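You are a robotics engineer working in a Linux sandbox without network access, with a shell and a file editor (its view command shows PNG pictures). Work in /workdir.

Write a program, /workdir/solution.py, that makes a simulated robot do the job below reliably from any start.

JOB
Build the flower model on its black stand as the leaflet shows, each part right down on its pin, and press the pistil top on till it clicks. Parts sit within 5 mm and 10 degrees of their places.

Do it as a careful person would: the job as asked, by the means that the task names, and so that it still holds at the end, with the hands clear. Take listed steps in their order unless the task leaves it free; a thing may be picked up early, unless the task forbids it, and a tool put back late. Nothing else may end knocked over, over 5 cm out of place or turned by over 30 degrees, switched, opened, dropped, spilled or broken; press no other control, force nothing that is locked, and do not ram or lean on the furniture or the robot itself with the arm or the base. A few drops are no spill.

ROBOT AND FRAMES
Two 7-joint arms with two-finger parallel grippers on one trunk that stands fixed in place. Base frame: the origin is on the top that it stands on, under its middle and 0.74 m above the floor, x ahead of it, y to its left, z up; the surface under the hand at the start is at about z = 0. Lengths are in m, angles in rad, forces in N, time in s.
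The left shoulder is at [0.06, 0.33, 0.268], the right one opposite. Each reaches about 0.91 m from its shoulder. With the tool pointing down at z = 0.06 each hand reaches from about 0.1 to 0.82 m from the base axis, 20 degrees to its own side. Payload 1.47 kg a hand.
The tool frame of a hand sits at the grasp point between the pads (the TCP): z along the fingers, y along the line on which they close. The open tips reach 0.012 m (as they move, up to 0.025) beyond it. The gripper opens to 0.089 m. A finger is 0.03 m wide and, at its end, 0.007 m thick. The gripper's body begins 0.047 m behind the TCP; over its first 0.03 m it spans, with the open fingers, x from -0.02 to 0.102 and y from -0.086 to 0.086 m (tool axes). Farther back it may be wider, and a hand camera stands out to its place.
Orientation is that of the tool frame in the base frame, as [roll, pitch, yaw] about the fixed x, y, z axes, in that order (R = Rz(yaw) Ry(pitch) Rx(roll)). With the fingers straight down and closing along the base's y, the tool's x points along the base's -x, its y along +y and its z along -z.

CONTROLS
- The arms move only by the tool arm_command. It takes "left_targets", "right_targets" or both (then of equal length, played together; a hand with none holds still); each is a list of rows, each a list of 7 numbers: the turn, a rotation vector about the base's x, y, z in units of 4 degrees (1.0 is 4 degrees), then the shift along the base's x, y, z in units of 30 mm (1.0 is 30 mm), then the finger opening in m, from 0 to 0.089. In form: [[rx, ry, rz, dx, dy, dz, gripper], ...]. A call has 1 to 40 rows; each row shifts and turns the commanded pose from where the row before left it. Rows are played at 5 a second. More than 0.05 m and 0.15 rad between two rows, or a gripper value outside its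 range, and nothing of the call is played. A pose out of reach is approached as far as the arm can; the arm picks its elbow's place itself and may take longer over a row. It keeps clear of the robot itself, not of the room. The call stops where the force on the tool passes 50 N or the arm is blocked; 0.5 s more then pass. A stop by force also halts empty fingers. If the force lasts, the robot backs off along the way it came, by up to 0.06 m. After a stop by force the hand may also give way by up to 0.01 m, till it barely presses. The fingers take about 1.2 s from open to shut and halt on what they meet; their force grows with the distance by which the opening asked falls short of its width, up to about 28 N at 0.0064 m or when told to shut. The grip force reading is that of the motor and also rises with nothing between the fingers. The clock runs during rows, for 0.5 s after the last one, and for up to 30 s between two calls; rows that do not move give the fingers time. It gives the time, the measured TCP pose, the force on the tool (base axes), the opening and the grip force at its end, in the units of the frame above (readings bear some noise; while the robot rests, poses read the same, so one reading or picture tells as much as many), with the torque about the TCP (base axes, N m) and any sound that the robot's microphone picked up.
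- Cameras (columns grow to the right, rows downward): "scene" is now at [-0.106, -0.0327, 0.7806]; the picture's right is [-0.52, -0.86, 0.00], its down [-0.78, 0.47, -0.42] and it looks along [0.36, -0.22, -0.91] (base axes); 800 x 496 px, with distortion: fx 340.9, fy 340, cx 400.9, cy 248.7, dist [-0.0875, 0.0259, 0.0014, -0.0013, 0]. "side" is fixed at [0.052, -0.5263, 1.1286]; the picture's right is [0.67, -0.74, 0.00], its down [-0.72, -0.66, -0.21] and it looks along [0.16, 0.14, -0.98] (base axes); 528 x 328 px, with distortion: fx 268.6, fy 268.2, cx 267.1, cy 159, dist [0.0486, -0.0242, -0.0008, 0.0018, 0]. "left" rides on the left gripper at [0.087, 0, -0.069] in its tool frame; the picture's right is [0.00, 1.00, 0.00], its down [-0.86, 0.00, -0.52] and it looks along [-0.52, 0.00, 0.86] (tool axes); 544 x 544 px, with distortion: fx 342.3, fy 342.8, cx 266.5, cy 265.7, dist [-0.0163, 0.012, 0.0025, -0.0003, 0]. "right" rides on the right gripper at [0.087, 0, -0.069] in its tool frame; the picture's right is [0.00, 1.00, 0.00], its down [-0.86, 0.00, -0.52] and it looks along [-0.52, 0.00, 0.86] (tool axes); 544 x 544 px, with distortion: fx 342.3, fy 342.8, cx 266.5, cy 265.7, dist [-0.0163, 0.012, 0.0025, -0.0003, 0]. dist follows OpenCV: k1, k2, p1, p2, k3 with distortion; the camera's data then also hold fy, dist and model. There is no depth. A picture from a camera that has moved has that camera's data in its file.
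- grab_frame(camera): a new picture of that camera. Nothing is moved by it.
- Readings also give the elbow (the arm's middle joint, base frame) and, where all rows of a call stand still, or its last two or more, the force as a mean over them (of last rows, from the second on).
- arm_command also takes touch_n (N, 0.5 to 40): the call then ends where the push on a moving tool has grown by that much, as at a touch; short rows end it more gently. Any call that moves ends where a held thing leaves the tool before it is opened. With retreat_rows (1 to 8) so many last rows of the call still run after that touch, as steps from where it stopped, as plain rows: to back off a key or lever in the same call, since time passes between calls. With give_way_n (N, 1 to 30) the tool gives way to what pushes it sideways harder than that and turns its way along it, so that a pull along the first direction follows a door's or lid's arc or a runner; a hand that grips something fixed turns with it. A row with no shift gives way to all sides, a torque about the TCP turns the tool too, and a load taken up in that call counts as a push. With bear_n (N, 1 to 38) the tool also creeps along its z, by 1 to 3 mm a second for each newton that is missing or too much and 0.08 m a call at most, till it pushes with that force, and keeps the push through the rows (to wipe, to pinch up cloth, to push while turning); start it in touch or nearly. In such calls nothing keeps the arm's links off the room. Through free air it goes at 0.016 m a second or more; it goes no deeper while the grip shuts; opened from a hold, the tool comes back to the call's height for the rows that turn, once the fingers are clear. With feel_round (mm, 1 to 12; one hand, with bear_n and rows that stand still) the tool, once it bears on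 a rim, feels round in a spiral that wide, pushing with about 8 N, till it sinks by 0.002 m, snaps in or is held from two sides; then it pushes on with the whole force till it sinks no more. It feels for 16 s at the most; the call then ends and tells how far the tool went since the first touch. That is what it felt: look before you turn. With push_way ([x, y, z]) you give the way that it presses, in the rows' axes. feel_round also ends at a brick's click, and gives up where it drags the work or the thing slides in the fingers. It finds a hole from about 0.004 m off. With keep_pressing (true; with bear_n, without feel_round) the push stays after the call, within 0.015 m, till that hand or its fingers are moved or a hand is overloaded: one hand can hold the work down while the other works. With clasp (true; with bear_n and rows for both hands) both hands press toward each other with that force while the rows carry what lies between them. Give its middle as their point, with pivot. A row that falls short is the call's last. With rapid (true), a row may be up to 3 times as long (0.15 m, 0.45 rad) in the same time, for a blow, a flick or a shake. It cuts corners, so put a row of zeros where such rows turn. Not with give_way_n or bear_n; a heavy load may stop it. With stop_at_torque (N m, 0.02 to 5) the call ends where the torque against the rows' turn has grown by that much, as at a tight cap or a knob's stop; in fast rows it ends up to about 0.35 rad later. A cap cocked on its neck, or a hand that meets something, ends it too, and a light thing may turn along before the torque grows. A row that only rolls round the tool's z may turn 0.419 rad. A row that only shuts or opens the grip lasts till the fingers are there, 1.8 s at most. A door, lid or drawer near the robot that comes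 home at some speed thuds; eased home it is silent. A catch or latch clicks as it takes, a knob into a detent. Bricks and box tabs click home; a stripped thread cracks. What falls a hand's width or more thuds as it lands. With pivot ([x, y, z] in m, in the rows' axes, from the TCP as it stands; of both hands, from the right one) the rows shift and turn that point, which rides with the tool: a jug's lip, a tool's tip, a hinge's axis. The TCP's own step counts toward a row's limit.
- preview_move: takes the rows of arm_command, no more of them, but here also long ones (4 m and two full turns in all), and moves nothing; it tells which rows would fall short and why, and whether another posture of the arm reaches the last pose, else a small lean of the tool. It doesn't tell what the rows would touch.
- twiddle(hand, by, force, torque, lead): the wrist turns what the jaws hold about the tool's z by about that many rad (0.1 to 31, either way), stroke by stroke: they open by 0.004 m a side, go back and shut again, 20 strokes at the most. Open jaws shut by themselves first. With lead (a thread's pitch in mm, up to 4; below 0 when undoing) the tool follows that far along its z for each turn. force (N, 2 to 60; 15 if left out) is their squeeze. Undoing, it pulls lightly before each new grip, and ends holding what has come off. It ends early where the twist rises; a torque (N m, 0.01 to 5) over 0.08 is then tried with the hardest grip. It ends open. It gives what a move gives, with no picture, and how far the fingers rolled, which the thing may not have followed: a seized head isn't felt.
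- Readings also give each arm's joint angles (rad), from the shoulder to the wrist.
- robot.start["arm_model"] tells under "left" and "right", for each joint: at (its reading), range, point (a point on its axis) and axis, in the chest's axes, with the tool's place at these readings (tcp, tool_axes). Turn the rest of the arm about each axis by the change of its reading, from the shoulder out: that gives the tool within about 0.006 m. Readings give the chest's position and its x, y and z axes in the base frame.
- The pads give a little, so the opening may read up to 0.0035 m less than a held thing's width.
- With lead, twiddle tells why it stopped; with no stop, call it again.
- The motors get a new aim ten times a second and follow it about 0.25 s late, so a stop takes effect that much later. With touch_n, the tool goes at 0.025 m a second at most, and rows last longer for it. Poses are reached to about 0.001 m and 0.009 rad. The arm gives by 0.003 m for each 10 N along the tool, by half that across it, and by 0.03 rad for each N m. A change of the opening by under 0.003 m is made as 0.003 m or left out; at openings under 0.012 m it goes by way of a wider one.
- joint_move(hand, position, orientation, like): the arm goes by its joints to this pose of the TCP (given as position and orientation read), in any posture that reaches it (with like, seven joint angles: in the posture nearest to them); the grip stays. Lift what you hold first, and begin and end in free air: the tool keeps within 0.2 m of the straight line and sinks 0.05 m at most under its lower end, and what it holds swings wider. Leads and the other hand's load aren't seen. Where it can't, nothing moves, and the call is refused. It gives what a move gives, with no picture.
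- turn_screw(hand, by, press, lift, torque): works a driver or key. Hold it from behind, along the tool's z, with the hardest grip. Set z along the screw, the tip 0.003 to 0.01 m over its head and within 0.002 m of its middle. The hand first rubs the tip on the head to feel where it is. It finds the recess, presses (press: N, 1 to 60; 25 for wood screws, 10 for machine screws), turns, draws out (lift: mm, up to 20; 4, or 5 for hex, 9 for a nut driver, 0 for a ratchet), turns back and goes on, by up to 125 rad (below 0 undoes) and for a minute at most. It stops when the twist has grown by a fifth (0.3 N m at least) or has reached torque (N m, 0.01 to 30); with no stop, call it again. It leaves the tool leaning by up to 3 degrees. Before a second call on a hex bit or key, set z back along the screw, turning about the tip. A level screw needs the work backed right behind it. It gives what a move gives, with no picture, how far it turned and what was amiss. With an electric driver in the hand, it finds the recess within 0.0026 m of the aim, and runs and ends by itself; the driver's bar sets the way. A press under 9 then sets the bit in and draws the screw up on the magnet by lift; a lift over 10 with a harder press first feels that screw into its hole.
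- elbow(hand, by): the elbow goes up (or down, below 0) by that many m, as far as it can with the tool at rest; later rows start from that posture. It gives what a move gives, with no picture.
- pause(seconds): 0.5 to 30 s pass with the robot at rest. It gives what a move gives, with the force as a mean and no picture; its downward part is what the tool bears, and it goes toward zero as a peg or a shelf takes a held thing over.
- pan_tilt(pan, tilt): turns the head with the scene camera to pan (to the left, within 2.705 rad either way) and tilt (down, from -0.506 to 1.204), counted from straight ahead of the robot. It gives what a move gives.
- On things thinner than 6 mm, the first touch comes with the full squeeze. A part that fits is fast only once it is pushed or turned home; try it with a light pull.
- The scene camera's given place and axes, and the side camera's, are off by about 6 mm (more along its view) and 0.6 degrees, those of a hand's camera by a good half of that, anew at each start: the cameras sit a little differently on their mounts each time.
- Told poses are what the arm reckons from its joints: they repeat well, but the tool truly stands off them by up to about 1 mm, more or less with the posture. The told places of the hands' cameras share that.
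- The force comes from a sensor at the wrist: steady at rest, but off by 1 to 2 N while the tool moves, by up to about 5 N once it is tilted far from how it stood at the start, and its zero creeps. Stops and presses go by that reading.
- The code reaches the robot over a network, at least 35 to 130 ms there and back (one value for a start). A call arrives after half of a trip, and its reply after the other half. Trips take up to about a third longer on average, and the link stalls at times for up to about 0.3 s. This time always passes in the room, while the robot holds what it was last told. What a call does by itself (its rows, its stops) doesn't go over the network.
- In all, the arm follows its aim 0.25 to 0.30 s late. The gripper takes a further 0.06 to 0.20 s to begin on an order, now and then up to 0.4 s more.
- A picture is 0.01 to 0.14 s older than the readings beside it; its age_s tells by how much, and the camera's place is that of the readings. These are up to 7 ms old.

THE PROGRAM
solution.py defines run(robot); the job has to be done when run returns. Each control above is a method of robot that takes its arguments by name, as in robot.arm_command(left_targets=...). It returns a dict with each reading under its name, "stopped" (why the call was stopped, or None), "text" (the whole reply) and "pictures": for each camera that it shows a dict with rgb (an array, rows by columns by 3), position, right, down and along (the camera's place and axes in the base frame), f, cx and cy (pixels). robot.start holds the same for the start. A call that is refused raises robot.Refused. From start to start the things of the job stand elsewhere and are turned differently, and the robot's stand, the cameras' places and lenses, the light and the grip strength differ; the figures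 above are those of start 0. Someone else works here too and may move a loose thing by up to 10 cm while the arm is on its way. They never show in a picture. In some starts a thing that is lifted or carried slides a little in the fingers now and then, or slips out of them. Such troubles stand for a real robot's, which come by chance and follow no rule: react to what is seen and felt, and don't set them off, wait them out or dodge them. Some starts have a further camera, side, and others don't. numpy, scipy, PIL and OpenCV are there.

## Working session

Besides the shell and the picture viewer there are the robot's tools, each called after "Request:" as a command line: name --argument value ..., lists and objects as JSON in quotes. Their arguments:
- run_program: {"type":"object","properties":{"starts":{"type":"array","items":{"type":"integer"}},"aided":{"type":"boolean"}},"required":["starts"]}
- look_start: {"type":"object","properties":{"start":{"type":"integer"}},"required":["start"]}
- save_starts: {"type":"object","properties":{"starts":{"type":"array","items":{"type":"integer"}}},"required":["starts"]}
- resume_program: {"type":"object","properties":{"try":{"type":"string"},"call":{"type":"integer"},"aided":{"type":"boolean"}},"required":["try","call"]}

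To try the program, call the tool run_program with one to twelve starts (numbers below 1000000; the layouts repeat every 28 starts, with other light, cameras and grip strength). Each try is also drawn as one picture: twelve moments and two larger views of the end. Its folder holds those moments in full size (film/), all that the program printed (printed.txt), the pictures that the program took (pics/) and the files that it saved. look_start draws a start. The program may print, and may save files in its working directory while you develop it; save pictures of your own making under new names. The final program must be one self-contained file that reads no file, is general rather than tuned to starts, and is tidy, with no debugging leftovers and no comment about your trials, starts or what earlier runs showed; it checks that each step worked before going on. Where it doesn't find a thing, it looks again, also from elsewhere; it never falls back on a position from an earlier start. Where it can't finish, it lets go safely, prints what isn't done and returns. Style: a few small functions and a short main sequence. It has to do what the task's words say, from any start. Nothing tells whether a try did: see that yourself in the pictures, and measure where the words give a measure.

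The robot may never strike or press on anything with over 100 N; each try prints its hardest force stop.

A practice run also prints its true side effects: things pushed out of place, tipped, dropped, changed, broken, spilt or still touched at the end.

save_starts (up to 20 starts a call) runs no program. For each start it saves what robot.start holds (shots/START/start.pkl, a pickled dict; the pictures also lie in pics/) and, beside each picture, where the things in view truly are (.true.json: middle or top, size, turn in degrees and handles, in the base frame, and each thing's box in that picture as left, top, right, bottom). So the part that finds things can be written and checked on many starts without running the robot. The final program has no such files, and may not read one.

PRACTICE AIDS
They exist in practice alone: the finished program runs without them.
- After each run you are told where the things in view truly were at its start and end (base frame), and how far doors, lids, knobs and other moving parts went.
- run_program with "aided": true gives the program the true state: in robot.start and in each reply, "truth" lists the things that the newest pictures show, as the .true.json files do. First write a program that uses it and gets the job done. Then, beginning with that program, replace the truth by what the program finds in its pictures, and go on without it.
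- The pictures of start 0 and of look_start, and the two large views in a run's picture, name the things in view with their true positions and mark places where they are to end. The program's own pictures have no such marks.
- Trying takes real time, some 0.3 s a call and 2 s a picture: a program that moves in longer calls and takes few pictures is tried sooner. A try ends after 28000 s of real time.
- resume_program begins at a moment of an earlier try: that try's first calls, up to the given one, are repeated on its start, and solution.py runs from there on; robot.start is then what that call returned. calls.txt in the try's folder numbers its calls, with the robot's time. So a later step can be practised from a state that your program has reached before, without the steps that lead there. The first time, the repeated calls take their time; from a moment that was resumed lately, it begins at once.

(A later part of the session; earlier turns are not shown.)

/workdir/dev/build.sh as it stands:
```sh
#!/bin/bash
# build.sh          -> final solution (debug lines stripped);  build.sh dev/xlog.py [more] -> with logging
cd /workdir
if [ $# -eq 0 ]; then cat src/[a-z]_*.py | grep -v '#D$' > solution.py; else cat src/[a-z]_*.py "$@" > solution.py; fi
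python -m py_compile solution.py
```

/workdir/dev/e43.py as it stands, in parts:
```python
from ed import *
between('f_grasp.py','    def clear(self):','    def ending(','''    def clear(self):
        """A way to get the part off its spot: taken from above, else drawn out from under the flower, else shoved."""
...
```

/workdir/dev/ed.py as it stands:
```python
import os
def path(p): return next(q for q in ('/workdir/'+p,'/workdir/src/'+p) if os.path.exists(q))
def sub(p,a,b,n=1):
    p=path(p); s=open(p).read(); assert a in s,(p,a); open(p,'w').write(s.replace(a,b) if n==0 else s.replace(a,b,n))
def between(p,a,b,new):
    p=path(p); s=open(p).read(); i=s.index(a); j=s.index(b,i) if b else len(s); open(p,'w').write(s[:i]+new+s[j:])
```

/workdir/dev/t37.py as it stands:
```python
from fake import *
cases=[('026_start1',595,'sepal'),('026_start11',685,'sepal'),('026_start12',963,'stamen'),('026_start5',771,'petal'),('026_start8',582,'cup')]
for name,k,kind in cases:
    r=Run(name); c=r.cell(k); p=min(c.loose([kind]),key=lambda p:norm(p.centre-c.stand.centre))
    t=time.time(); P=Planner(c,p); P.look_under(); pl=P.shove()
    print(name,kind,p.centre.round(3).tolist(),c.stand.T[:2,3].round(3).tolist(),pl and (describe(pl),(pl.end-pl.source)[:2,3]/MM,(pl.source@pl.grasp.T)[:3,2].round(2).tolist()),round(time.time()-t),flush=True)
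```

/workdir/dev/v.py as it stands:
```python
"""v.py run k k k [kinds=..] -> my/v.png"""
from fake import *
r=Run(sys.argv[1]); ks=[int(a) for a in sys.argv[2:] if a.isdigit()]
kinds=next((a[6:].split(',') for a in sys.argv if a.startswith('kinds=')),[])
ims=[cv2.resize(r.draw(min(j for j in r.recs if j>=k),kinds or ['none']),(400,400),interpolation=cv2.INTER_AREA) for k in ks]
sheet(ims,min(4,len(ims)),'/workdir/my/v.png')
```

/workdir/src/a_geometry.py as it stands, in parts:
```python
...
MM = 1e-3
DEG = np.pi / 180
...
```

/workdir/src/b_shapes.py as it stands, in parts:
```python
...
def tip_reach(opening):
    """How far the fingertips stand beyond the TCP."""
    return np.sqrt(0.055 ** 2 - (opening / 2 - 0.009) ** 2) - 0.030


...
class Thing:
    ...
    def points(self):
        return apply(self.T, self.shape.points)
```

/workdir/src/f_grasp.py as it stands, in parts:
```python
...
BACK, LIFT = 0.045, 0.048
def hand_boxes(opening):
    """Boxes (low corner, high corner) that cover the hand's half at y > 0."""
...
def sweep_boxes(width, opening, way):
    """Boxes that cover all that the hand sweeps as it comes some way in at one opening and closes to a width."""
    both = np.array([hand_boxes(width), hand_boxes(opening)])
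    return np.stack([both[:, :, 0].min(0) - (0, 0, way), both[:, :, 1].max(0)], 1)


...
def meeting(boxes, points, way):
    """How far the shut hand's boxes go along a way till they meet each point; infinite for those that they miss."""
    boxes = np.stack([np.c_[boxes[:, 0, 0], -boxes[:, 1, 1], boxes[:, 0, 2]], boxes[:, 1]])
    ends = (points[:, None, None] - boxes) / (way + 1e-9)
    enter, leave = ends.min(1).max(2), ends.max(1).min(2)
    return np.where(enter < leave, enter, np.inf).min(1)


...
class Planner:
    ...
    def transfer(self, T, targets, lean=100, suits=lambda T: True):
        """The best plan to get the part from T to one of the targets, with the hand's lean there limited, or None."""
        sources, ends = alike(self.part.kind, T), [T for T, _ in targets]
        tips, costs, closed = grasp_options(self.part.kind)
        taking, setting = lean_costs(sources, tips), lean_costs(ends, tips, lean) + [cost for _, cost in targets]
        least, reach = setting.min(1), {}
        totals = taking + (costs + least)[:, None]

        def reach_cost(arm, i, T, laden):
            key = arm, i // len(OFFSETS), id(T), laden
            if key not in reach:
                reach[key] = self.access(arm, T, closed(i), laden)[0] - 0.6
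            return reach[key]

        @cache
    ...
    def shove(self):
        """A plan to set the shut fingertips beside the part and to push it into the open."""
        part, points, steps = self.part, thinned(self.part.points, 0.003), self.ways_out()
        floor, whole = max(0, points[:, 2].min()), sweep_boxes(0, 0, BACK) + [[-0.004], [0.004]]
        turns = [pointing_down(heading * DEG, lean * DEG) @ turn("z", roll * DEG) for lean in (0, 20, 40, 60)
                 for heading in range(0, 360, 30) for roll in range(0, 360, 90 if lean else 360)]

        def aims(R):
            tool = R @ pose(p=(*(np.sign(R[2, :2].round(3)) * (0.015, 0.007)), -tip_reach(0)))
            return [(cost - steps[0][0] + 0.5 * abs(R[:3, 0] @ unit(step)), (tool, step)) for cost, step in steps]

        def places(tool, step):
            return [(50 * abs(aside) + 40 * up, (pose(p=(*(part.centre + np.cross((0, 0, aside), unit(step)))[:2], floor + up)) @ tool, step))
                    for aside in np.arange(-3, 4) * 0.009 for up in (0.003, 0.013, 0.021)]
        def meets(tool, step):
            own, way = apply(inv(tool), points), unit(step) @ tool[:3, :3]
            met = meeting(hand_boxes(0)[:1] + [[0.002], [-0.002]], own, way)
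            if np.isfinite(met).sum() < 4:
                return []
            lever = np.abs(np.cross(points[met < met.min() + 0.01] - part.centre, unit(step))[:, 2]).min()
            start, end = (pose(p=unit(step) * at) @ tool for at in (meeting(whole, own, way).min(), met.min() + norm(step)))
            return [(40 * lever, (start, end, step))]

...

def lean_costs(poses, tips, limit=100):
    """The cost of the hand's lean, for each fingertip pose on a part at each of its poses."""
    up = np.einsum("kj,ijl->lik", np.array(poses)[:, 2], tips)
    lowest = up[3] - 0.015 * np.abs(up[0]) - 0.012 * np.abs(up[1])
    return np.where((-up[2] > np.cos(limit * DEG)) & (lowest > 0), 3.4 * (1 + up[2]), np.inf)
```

View /workdir/my/v.png

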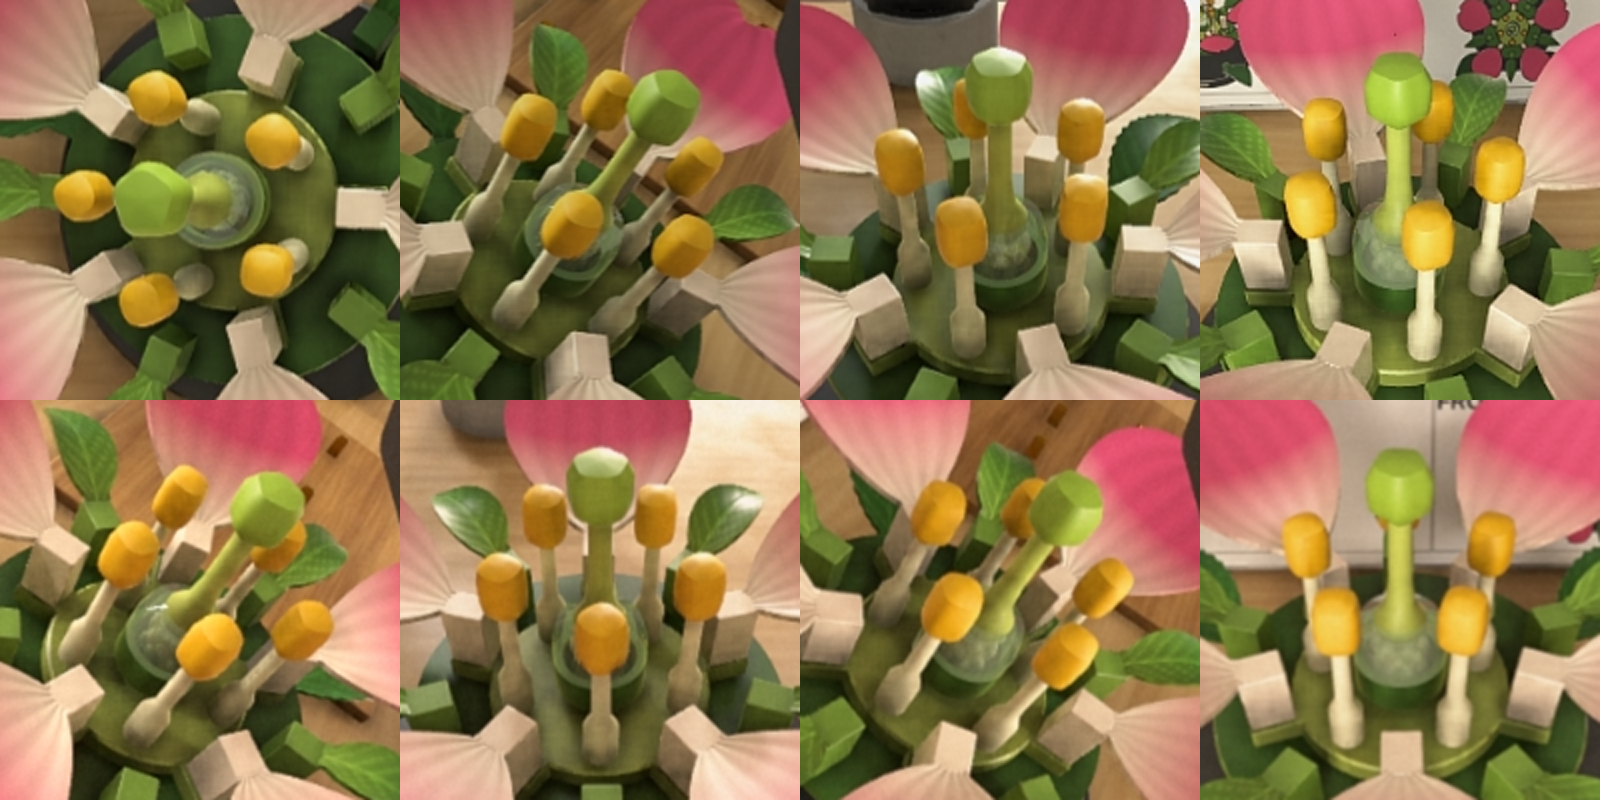

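```bash
cd /workdir/dev; cp -r ../src ../my/src_ctx11a; cat > e1.py <<'EOF'
from ed import *
between('f_grasp.py','def lean_costs(',None,'''def lean_costs(poses, tips, limit=100):
    """The cost of the hand's lean, for each fingertip pose on a part at each of its poses."""
    attitudes, index = np.unique(np.array(poses)[:, 2].round(6), axis=0, return_inverse=True)
    up = np.einsum("kj,ijl->lik", attitudes, tips).astype(np.float32)
    lowest = up[3] - 0.015 * np.abs(up[0]) - 0.012 * np.abs(up[1])
    return np.where((-up[2] > np.cos(limit * DEG)) & (lowest > 0), 3.4 * (1 + up[2]), np.inf)[:, index.ravel()]
''')
sub('f_grasp.py','''        taking, setting = lean_costs(sources, tips), lean_costs(ends, tips, lean) + [cost for _, cost in targets]
''','''        taking, setting = lean_costs(sources, tips), lean_costs(ends, tips, lean)
        setting += [cost for _, cost in targets]
''')
sub('f_grasp.py','''            if np.isfinite(met).sum() < 4:
                return []
''','''            first = met < met.min() + 0.004
            if np.isfinite(met).sum() < 4 or own[first, 2].min() > tip_reach(0) - 0.006:
                return []
''')
EOF
PYTHONPATH=. python e1.py; cd ..; dev/build.sh dev/xlog.py; cd dev; echo "import resource; print('maxrss',resource.getrusage(0).ru_maxrss//1024)" >> t13.py; (OMP_NUM_THREADS=1 timeout 560 python t13.py 9 12 > ../my/o1.txt 2>&1 &); cat >> t37.py <<'EOF'
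EOF
sed -i "s/('026_start8',582,'cup')\]/('026_start8',582,'cup'),('029_start19',886,'petal'),('029_start19',920,'petal')]/" t37.py; OMP_NUM_THREADS=1 python t37.py; sleep 100; cat ../my/o1.txt
```

```text
026_start1 sepal [0.117, -0.024, 0.014] [0.317, -0.122] ('r w0+0 tip[59, -24, 37] lean 0/0 to [0.15, 0.04]', array([11.6, 43.5]), [-0.0, -0.0, -1.0]) 2
026_start11 sepal [0.212, -0.239, 0.014] [0.337, -0.226] ('r w0+0 tip[29, 2, 4] lean 20/20 to [0.14, -0.21]', array([-43.5,  11.6]), [0.17, -0.3, -0.94]) 8
026_start12 stamen [0.272, 0.12, 0.02] [0.316, 0.05] ('l w0+0 tip[4, 1, 75] lean 20/20 to [0.31, 0.08]', array([ 17.7, -17.7]), [0.17, -0.3, -0.94]) 26
026_start5 petal [0.187, 0.345, 0.01] [0.302, -0.089] ('l w0+0 tip[33, -50, 11] lean 20/20 to [0.14, 0.37]', array([ 0., 25.]), [-0.34, 0.0, -0.94]) 5
026_start8 cup [0.051, -0.41, 0.008] [0.22, -0.106] ('r w0+0 tip[-35, -8, 7] lean 40/40 to [0.09, -0.42]', array([ 43.5, -11.6]), [0.32, 0.56, -0.77]) 16
029_start19 petal [0.524, 0.301, 0.012] [0.353, 0.072] ('l w0+0 tip[12, 27, 22] lean 20/20 to [0.51, 0.33]', array([31.8, 31.8]), [0.34, -0.0, -0.94]) 8
029_start19 petal [0.536, 0.319, 0.012] [0.353, 0.072] ('l w0+0 tip[13, 34, 25] lean 20/20 to [0.52, 0.35]', array([31.8, 31.8]), [0.3, 0.17, -0.94]) 2
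layout 9
  clear leaf 16 40 r w24+11 tip[-9, 5, 5] lean 8/3 to [0.04, -0.61] 1s
  detour leaf 16 48 r w12+6 tip[8, 0, 26] lean 56/42 to [0.52, -0.51] 3s
   no press for leaf
  clear leaf 20 46 r w4+11 tip[48, -10, 34] lean 37/37 to [0.06, -0.61] 2s
  detour leaf 20 48 r w12+6 tip[8, 0, 26] lean 56/42 to [0.52, -0.51] 2s
   no press for leaf
  sideways sepal 19 74 r w6+11 tip[30, -1, 27] lean 4/76 to [0.41, -0.21] 1s
   slow route 19
  direct cup 23 0 r w33+11 tip[-11, 0, 12] lean 24/24 to [0.35, -0.19] 10s
  clear core 24 90 r w24+11 tip[0, -13, 12] lean 18/18 to [0.54, -0.38] 2s
  detour core 24 90 r w19+11 tip[-9, 0, 12] lean 66/24 to [0.54, -0.47] 3s
  direct pistil 18 97 r w19+11 tip[3, 0, 54] lean 37/60 to [0.35, -0.19] 2s
  detour petal 5 39 r w13+11 tip[-1, 0, 5] lean 4/4 to [0.05, -0.59] 0s
```

```bash
cd /workdir/dev; OMP_NUM_THREADS=1 python v.py 029_start19 883 886 896 898 918 920 931 933 kinds=petal,leaflet; cat ../my/o1.txt | tail -12; grep -A3 "^89[01] \|^92[345] " ../runs/029_start19/calls.txt | head -20
```

```text
  sideways sepal 19 74 r w6+11 tip[30, -1, 27] lean 4/76 to [0.41, -0.21] 1s
   slow route 19
  direct cup 23 0 r w33+11 tip[-11, 0, 12] lean 24/24 to [0.35, -0.19] 10s
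  clear core 24 90 r w24+11 tip[0, -13, 12] lean 18/18 to [0.54, -0.38] 2s
  detour core 24 90 r w19+11 tip[-9, 0, 12] lean 66/24 to [0.54, -0.47] 3s
  direct pistil 18 97 r w19+11 tip[3, 0, 54] lean 37/60 to [0.35, -0.19] 2s
  detour petal 5 39 r w13+11 tip[-1, 0, 5] lean 4/4 to [0.05, -0.59] 0s
  detour petal 9 30 r w13+11 tip[-7, 0, 6] lean 18/20 to [0.05, -0.59] 1s
  time 169
layout 12
   no press for leaf
  detour leaf 20 47 r w12+6 tip[-5, 0, 12] lean 43/6 to [0.52, -0.15] 1s
890 1745.2 s grab_frame
891 1750.9 s joint_move
892 1751.0 s grab_frame
893 1764.5 s joint_move
894 1764.6 s grab_frame
--
923 1849.9 s arm_command
924 1850.0 s grab_frame
925 1853.1 s joint_move
926 1855.3 s joint_move
927 1855.4 s grab_frame
928 1860.0 s joint_move
```

View /workdir/my/v.png

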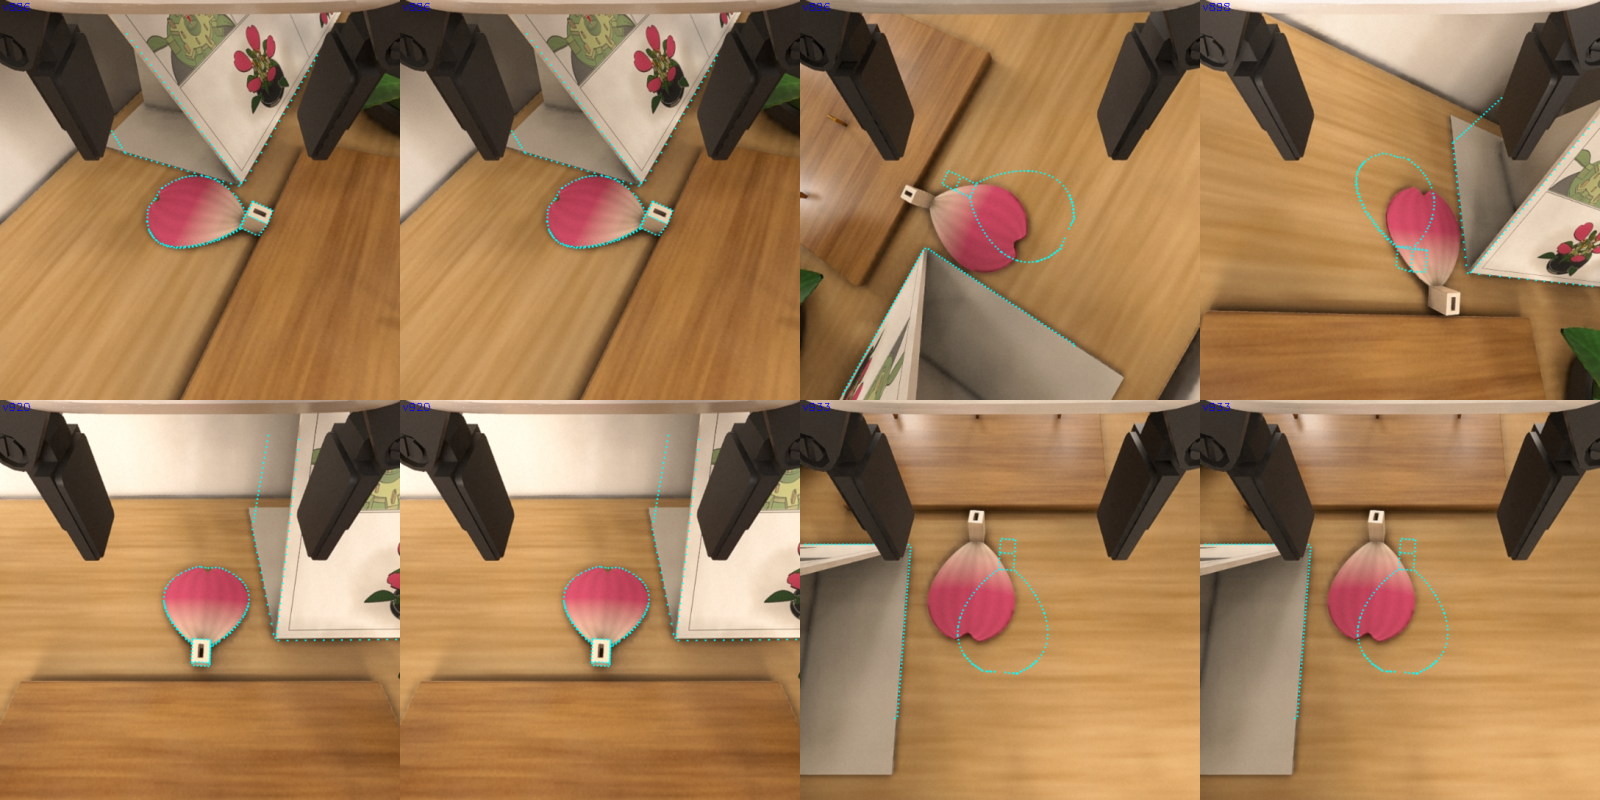

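```bash
cd /workdir/dev; cat ../my/o1.txt | tail -4; cat > e1.py <<'EOF'
from ed import *
between('f_grasp.py','''            met = meeting(hand_boxes(0)[:1]''','''            lever =''','''            met, grazed = meeting(flank, own, way), meeting(fingers, own, way)
            if np.isfinite(met).sum() < 4 or met.min() > grazed.min() + 0.006:
                return []
''')
sub('f_grasp.py','''        floor, whole = max(0, points[:, 2].min()), sweep_boxes(0, 0, BACK) + [[-0.004], [0.004]]
''','''        floor, whole = max(0, points[:, 2].min()), sweep_boxes(0, 0, BACK) + [[-0.004], [0.004]]
        fingers, flank = (hand_boxes(0)[:1] + MM * np.array([(side, 0, 0), (-side, -side, end)]) for side, end in ((0, 1), (2, -4)))
''')
EOF
PYTHONPATH=. python e1.py; cd ..; dev/build.sh dev/xlog.py; cd dev;  OMP_NUM_THREADS=1 python t37.py
```

```text
  detour leaf 20 47 r w12+6 tip[-5, 0, 12] lean 43/6 to [0.52, -0.15] 1s
   no press for leaf
   slow route 3
  detour pistil 18 98 r w19+11 tip[3, 0, 78] lean 2/0 to [0.59, -0.18] 6s
026_start1 sepal [0.117, -0.024, 0.014] [0.317, -0.122] ('l w0+0 tip[77, -3, 38] lean 20/20 to [0.16, 0.04]', array([22.5, 39. ]), [-0.3, 0.17, -0.94]) 2
026_start11 sepal [0.212, -0.239, 0.014] [0.337, -0.226] ('r w0+0 tip[18, -23, 12] lean 20/20 to [0.14, -0.21]', array([-43.5,  11.6]), [0.3, -0.17, -0.94]) 17
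026_start12 stamen [0.272, 0.12, 0.02] [0.316, 0.05] ('l w0+0 tip[15, 11, 80] lean 40/40 to [0.31, 0.08]', array([ 17.7, -17.7]), [-0.0, -0.64, -0.77]) 40
026_start5 petal [0.187, 0.345, 0.01] [0.302, -0.089] ('l w0+0 tip[33, -50, 11] lean 20/20 to [0.14, 0.37]', array([ 0., 25.]), [-0.34, 0.0, -0.94]) 5
026_start8 cup [0.051, -0.41, 0.008] [0.22, -0.106] ('r w0+0 tip[-36, -11, 7] lean 40/40 to [0.09, -0.43]', array([ 39. , -22.5]), [-0.32, 0.56, -0.77]) 19
029_start19 petal [0.524, 0.301, 0.012] [0.353, 0.072] ('l w0+0 tip[-13, 27, 8] lean 0/0 to [0.51, 0.32]', array([39. , 22.5]), [0.0, -0.0, -1.0]) 10
029_start19 petal [0.536, 0.319, 0.012] [0.353, 0.072] ('l w0+0 tip[1, 31, 23] lean 0/0 to [0.52, 0.35]', array([31.8, 31.8]), [0.0, -0.0, -1.0]) 9
```

```bash
sleep 45; cd /workdir; tail -4 my/o1.txt; grep "^12:[2-5]" my/mem.txt | awk '{m=0; for(i=4;i<=NF;i++) if($i>m) m=$i; print int(m/50)*50}' | sort -n | uniq -c;  tail -60 my/mem.txt | awk '{m=0; for(i=4;i<=NF;i++) if($i>m) m=$i; print int(m/50)*50}' | sort -n | uniq -c; sed -n 1,120p src/c_vision.py
```

```text
  direct pistil 18 96 r w19+11 tip[3, 0, 54] lean 36/60 to [0.32, 0.05] 0s
  detour petal 6 38 r w13+11 tip[-4, 0, 3] lean 2/4 to [0.51, -0.15] 1s
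  time 61
maxrss 313
      6 200
     80 250
    124 300
     10 350
      4 400
      3 450
      2 500
      2 550
      1 600
      2 650
      3 700
      1 800
      1 900
     23 0
      1 150
      5 200
     29 250
      2 300


# ---------------------------------------------------------------- cameras

WIDE = 0.0888
MOUNT = shift(0.0867, 0, -0.0692) @ turn("y", -31.109 * DEG) @ turn("z", np.pi / 2)


def ramp(value, low, high):
    return np.clip((value - low) / (high - low), 0, 1)


def chroma(rgb):
    """Green over red and blue over green, as logarithms."""
    return np.diff(np.log(rgb.astype(np.float32) + 10), axis=-1)


def sample(image, pixels):
    """An image read between its pixels."""
    flat = np.resize(pixels.astype(np.float32), (pixels.size // 2048 + 1, 1024, 2))
    values = cv2.remap(image, flat, None, cv2.INTER_LINEAR, borderMode=cv2.BORDER_REPLICATE)
    return values.reshape(-1, *image.shape[2:])[:pixels.size // 2].reshape(pixels.shape[:-1] + image.shape[2:])


def hidden(points, triangles):
    """Which points lie behind one of the triangles; all in the camera's frame."""
    triangles = triangles[(triangles[:, :, 2] > 0.005).all(1)]
    rays, corners = points[:, :2] / points[:, 2:], triangles[:, :, :2] / triangles[:, :, 2:]
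    normals = np.cross(triangles[:, 1] - triangles[:, 0], triangles[:, 2] - triangles[:, 0])
    depth = (normals * triangles[:, 0]).sum(1)
    matter = (depth < -1e-16) & ((corners.max(1) > rays.min(0, initial=9))
                                 & (corners.min(1) < rays.max(0, initial=-9))).all(1)
    triangles, normals, depth = triangles[matter], normals[matter], depth[matter]
    walls = np.cross(triangles, np.roll(triangles, -1, 1)).astype(np.float32)
    i, j = np.nonzero((points.astype(np.float32) @ walls.transpose(1, 2, 0) < 0).all(0))
    behind = (1 - depth[j] / (points[i] * normals[j]).sum(1)) * points[i, 2] > 0.0006
    return np.bincount(i[behind], minlength=len(points)) > 0


class Camera:
    """A hand camera's own traits: its place on the tool and the colour in which it sees the table."""

    def __init__(self):
        self.mount, self.wood = MOUNT, np.array([-0.23, -0.43])

    def calibrate(self, views):
        """Finds both from pictures of the table that show the open fingers."""
        pixels = np.vstack([view.rgb[::4, ::4].reshape(-1, 3) for view in views])
        tint = chroma(pixels[(pixels[:, 0] > 120) & (pixels[:, 0] < 250)])
        self.wood = np.median(tint[(tint[:, 0] < -0.05) & (tint[:, 1] < -0.22)], axis=0)
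        self.mount = MOUNT
        light = np.clip(np.percentile([view.rgb[..., 0] for view in views], 70, axis=0), 60, 130)
        light = cv2.GaussianBlur(light.astype(np.float32), (0, 0), 1.5)
        points, _, normals = (each[::2] for each in views[0].finger_outline())
        steps = np.arange(-12, 13) * MM
        offsets = grid(steps, steps, 2 * steps)
        contrast = [(sample(light, pixels + 4 * normals) - sample(light, pixels - 4 * normals)).mean(1)
                    for pixels in (views[0].pixels(points - some[:, None]) for some in np.split(offsets, len(steps)))]
        self.mount = MOUNT @ pose(p=offsets[np.argmax(contrast)])
        for reach in (6, 5, 4, 3, 2, 1.5, 1.5):
            rows = []
            for view in views:
                points, pixels, normals = view.finger_outline()
                gaps, weights = view.edges(pixels, normals, reach)
                weights *= sample(view.rgb, pixels + (3 + reach) * normals)[:, 0] > 110
                slope = view.slope(points, normals)
                rows.append(np.c_[-slope, -np.cross(points, slope), np.ones(len(gaps)), gaps, weights / len(views)])
            prior = np.diag(0.2 / np.array([0.005] * 3 + [0.01] * 3 + [1]) ** 2)
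            step = solve(np.vstack(rows), reach, prior, np.r_[untwist(inv(MOUNT) @ self.mount), 0])
            self.mount = self.mount @ twist(step)
        for view in views:
            view.prepare()


class View:
    """One picture of a hand camera."""

    def __init__(self, camera, picture, position, opening):
        self.camera, self.rgb, self.dist = camera, picture["rgb"], picture["dist"]
        self.focal, self.middle = np.array([picture["f"], picture["fy"]]), np.array([picture["cx"], picture["cy"]])
        axes = Rotation.from_matrix(np.transpose([picture[name] for name in ("right", "down", "along")]))
        self.tool = pose(axes.as_matrix() @ MOUNT[:3, :3].T, position)
        self.opening, (self.fingers, self.body) = opening, gripper(opening)
        rgb = self.rgb.astype(np.float32) + 12
        total = rgb.sum(2, keepdims=True)
        features = cv2.GaussianBlur(np.dstack([np.sqrt(total / 400), 4 * np.diff(rgb) / total]), (0, 0), 0.6)
        self.features = (8000 * features).astype(np.int16)
        self.prepare()

    def prepare(self):
        """Rates each pixel's colour and marks the pixels that the hand doesn't cover."""
        rgb = cv2.GaussianBlur(self.rgb.astype(np.float32), (0, 0), 0.7)
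        a, b = np.moveaxis(chroma(rgb) - self.camera.wood.astype(np.float32), -1, 0)
        lean = a - b * float(self.camera.wood[0] / self.camera.wood[1])
        red, clipped = rgb[..., 0], ramp(rgb[..., 0], 240, 252)
        light = red / np.percentile(red[(np.abs(a) < 0.15) & (np.abs(b) < 0.15) | (red > 245)], 60)
        pink = ramp(-lean, 0.2, 0.5) * ramp(b, 0.1, 0.3)
        self.colours = {"green": ramp(lean, 0.08, 0.25) * ramp(a, 0.05, 0.15) * (1 - clipped), "pink": pink,
                        "yellow": ramp(-b, 0.25, 0.45) * ramp(a - 0.1 * clipped, 0.2, 0.1),
                        "pale": ramp(a + b, 0.1, 0.21) * ramp(a - b, 0.3, 0.2) * ramp(light, 0.45, 0.65),
                        "dark": ramp(light, 0.65, 0.45) * ramp(b, 0.1, 0.2),
                        "board": ramp(-a - b, 0.05, 0.25) * (1 - pink)}
        self.colours = {name: (255 * value).astype(np.uint8) for name, value in self.colours.items()}
        self.hand = apply(inv(self.camera.mount), np.vstack([self.fingers.triangles, self.body.triangles]))
        self.free = np.ones(rgb.shape[:2], np.uint8)
        for corners in self.pixels(self.hand):
            cv2.fillConvexPoly(self.free, corners.round().astype(np.int32), 0)
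        self.free = cv2.erode(self.free, np.ones((5, 5), np.uint8), borderValue=0)

    def colour(self, names):
        """How much each pixel has one of some colours, from 0 to 1."""
        return np.max([self.colours[name] for name in names], axis=0) / np.float32(255)

    @property
    def T(self):
        return self.tool @ self.camera.mount

    def pixels(self, points):
        """Where points of the camera's frame lie in the picture."""
        x, y = np.moveaxis(points[..., :2] / np.maximum(points[..., 2:], 0.005), -1, 0)
```

```bash
cd /workdir
dev/build.sh dev/xlog.py
```

```text
(no output)
```

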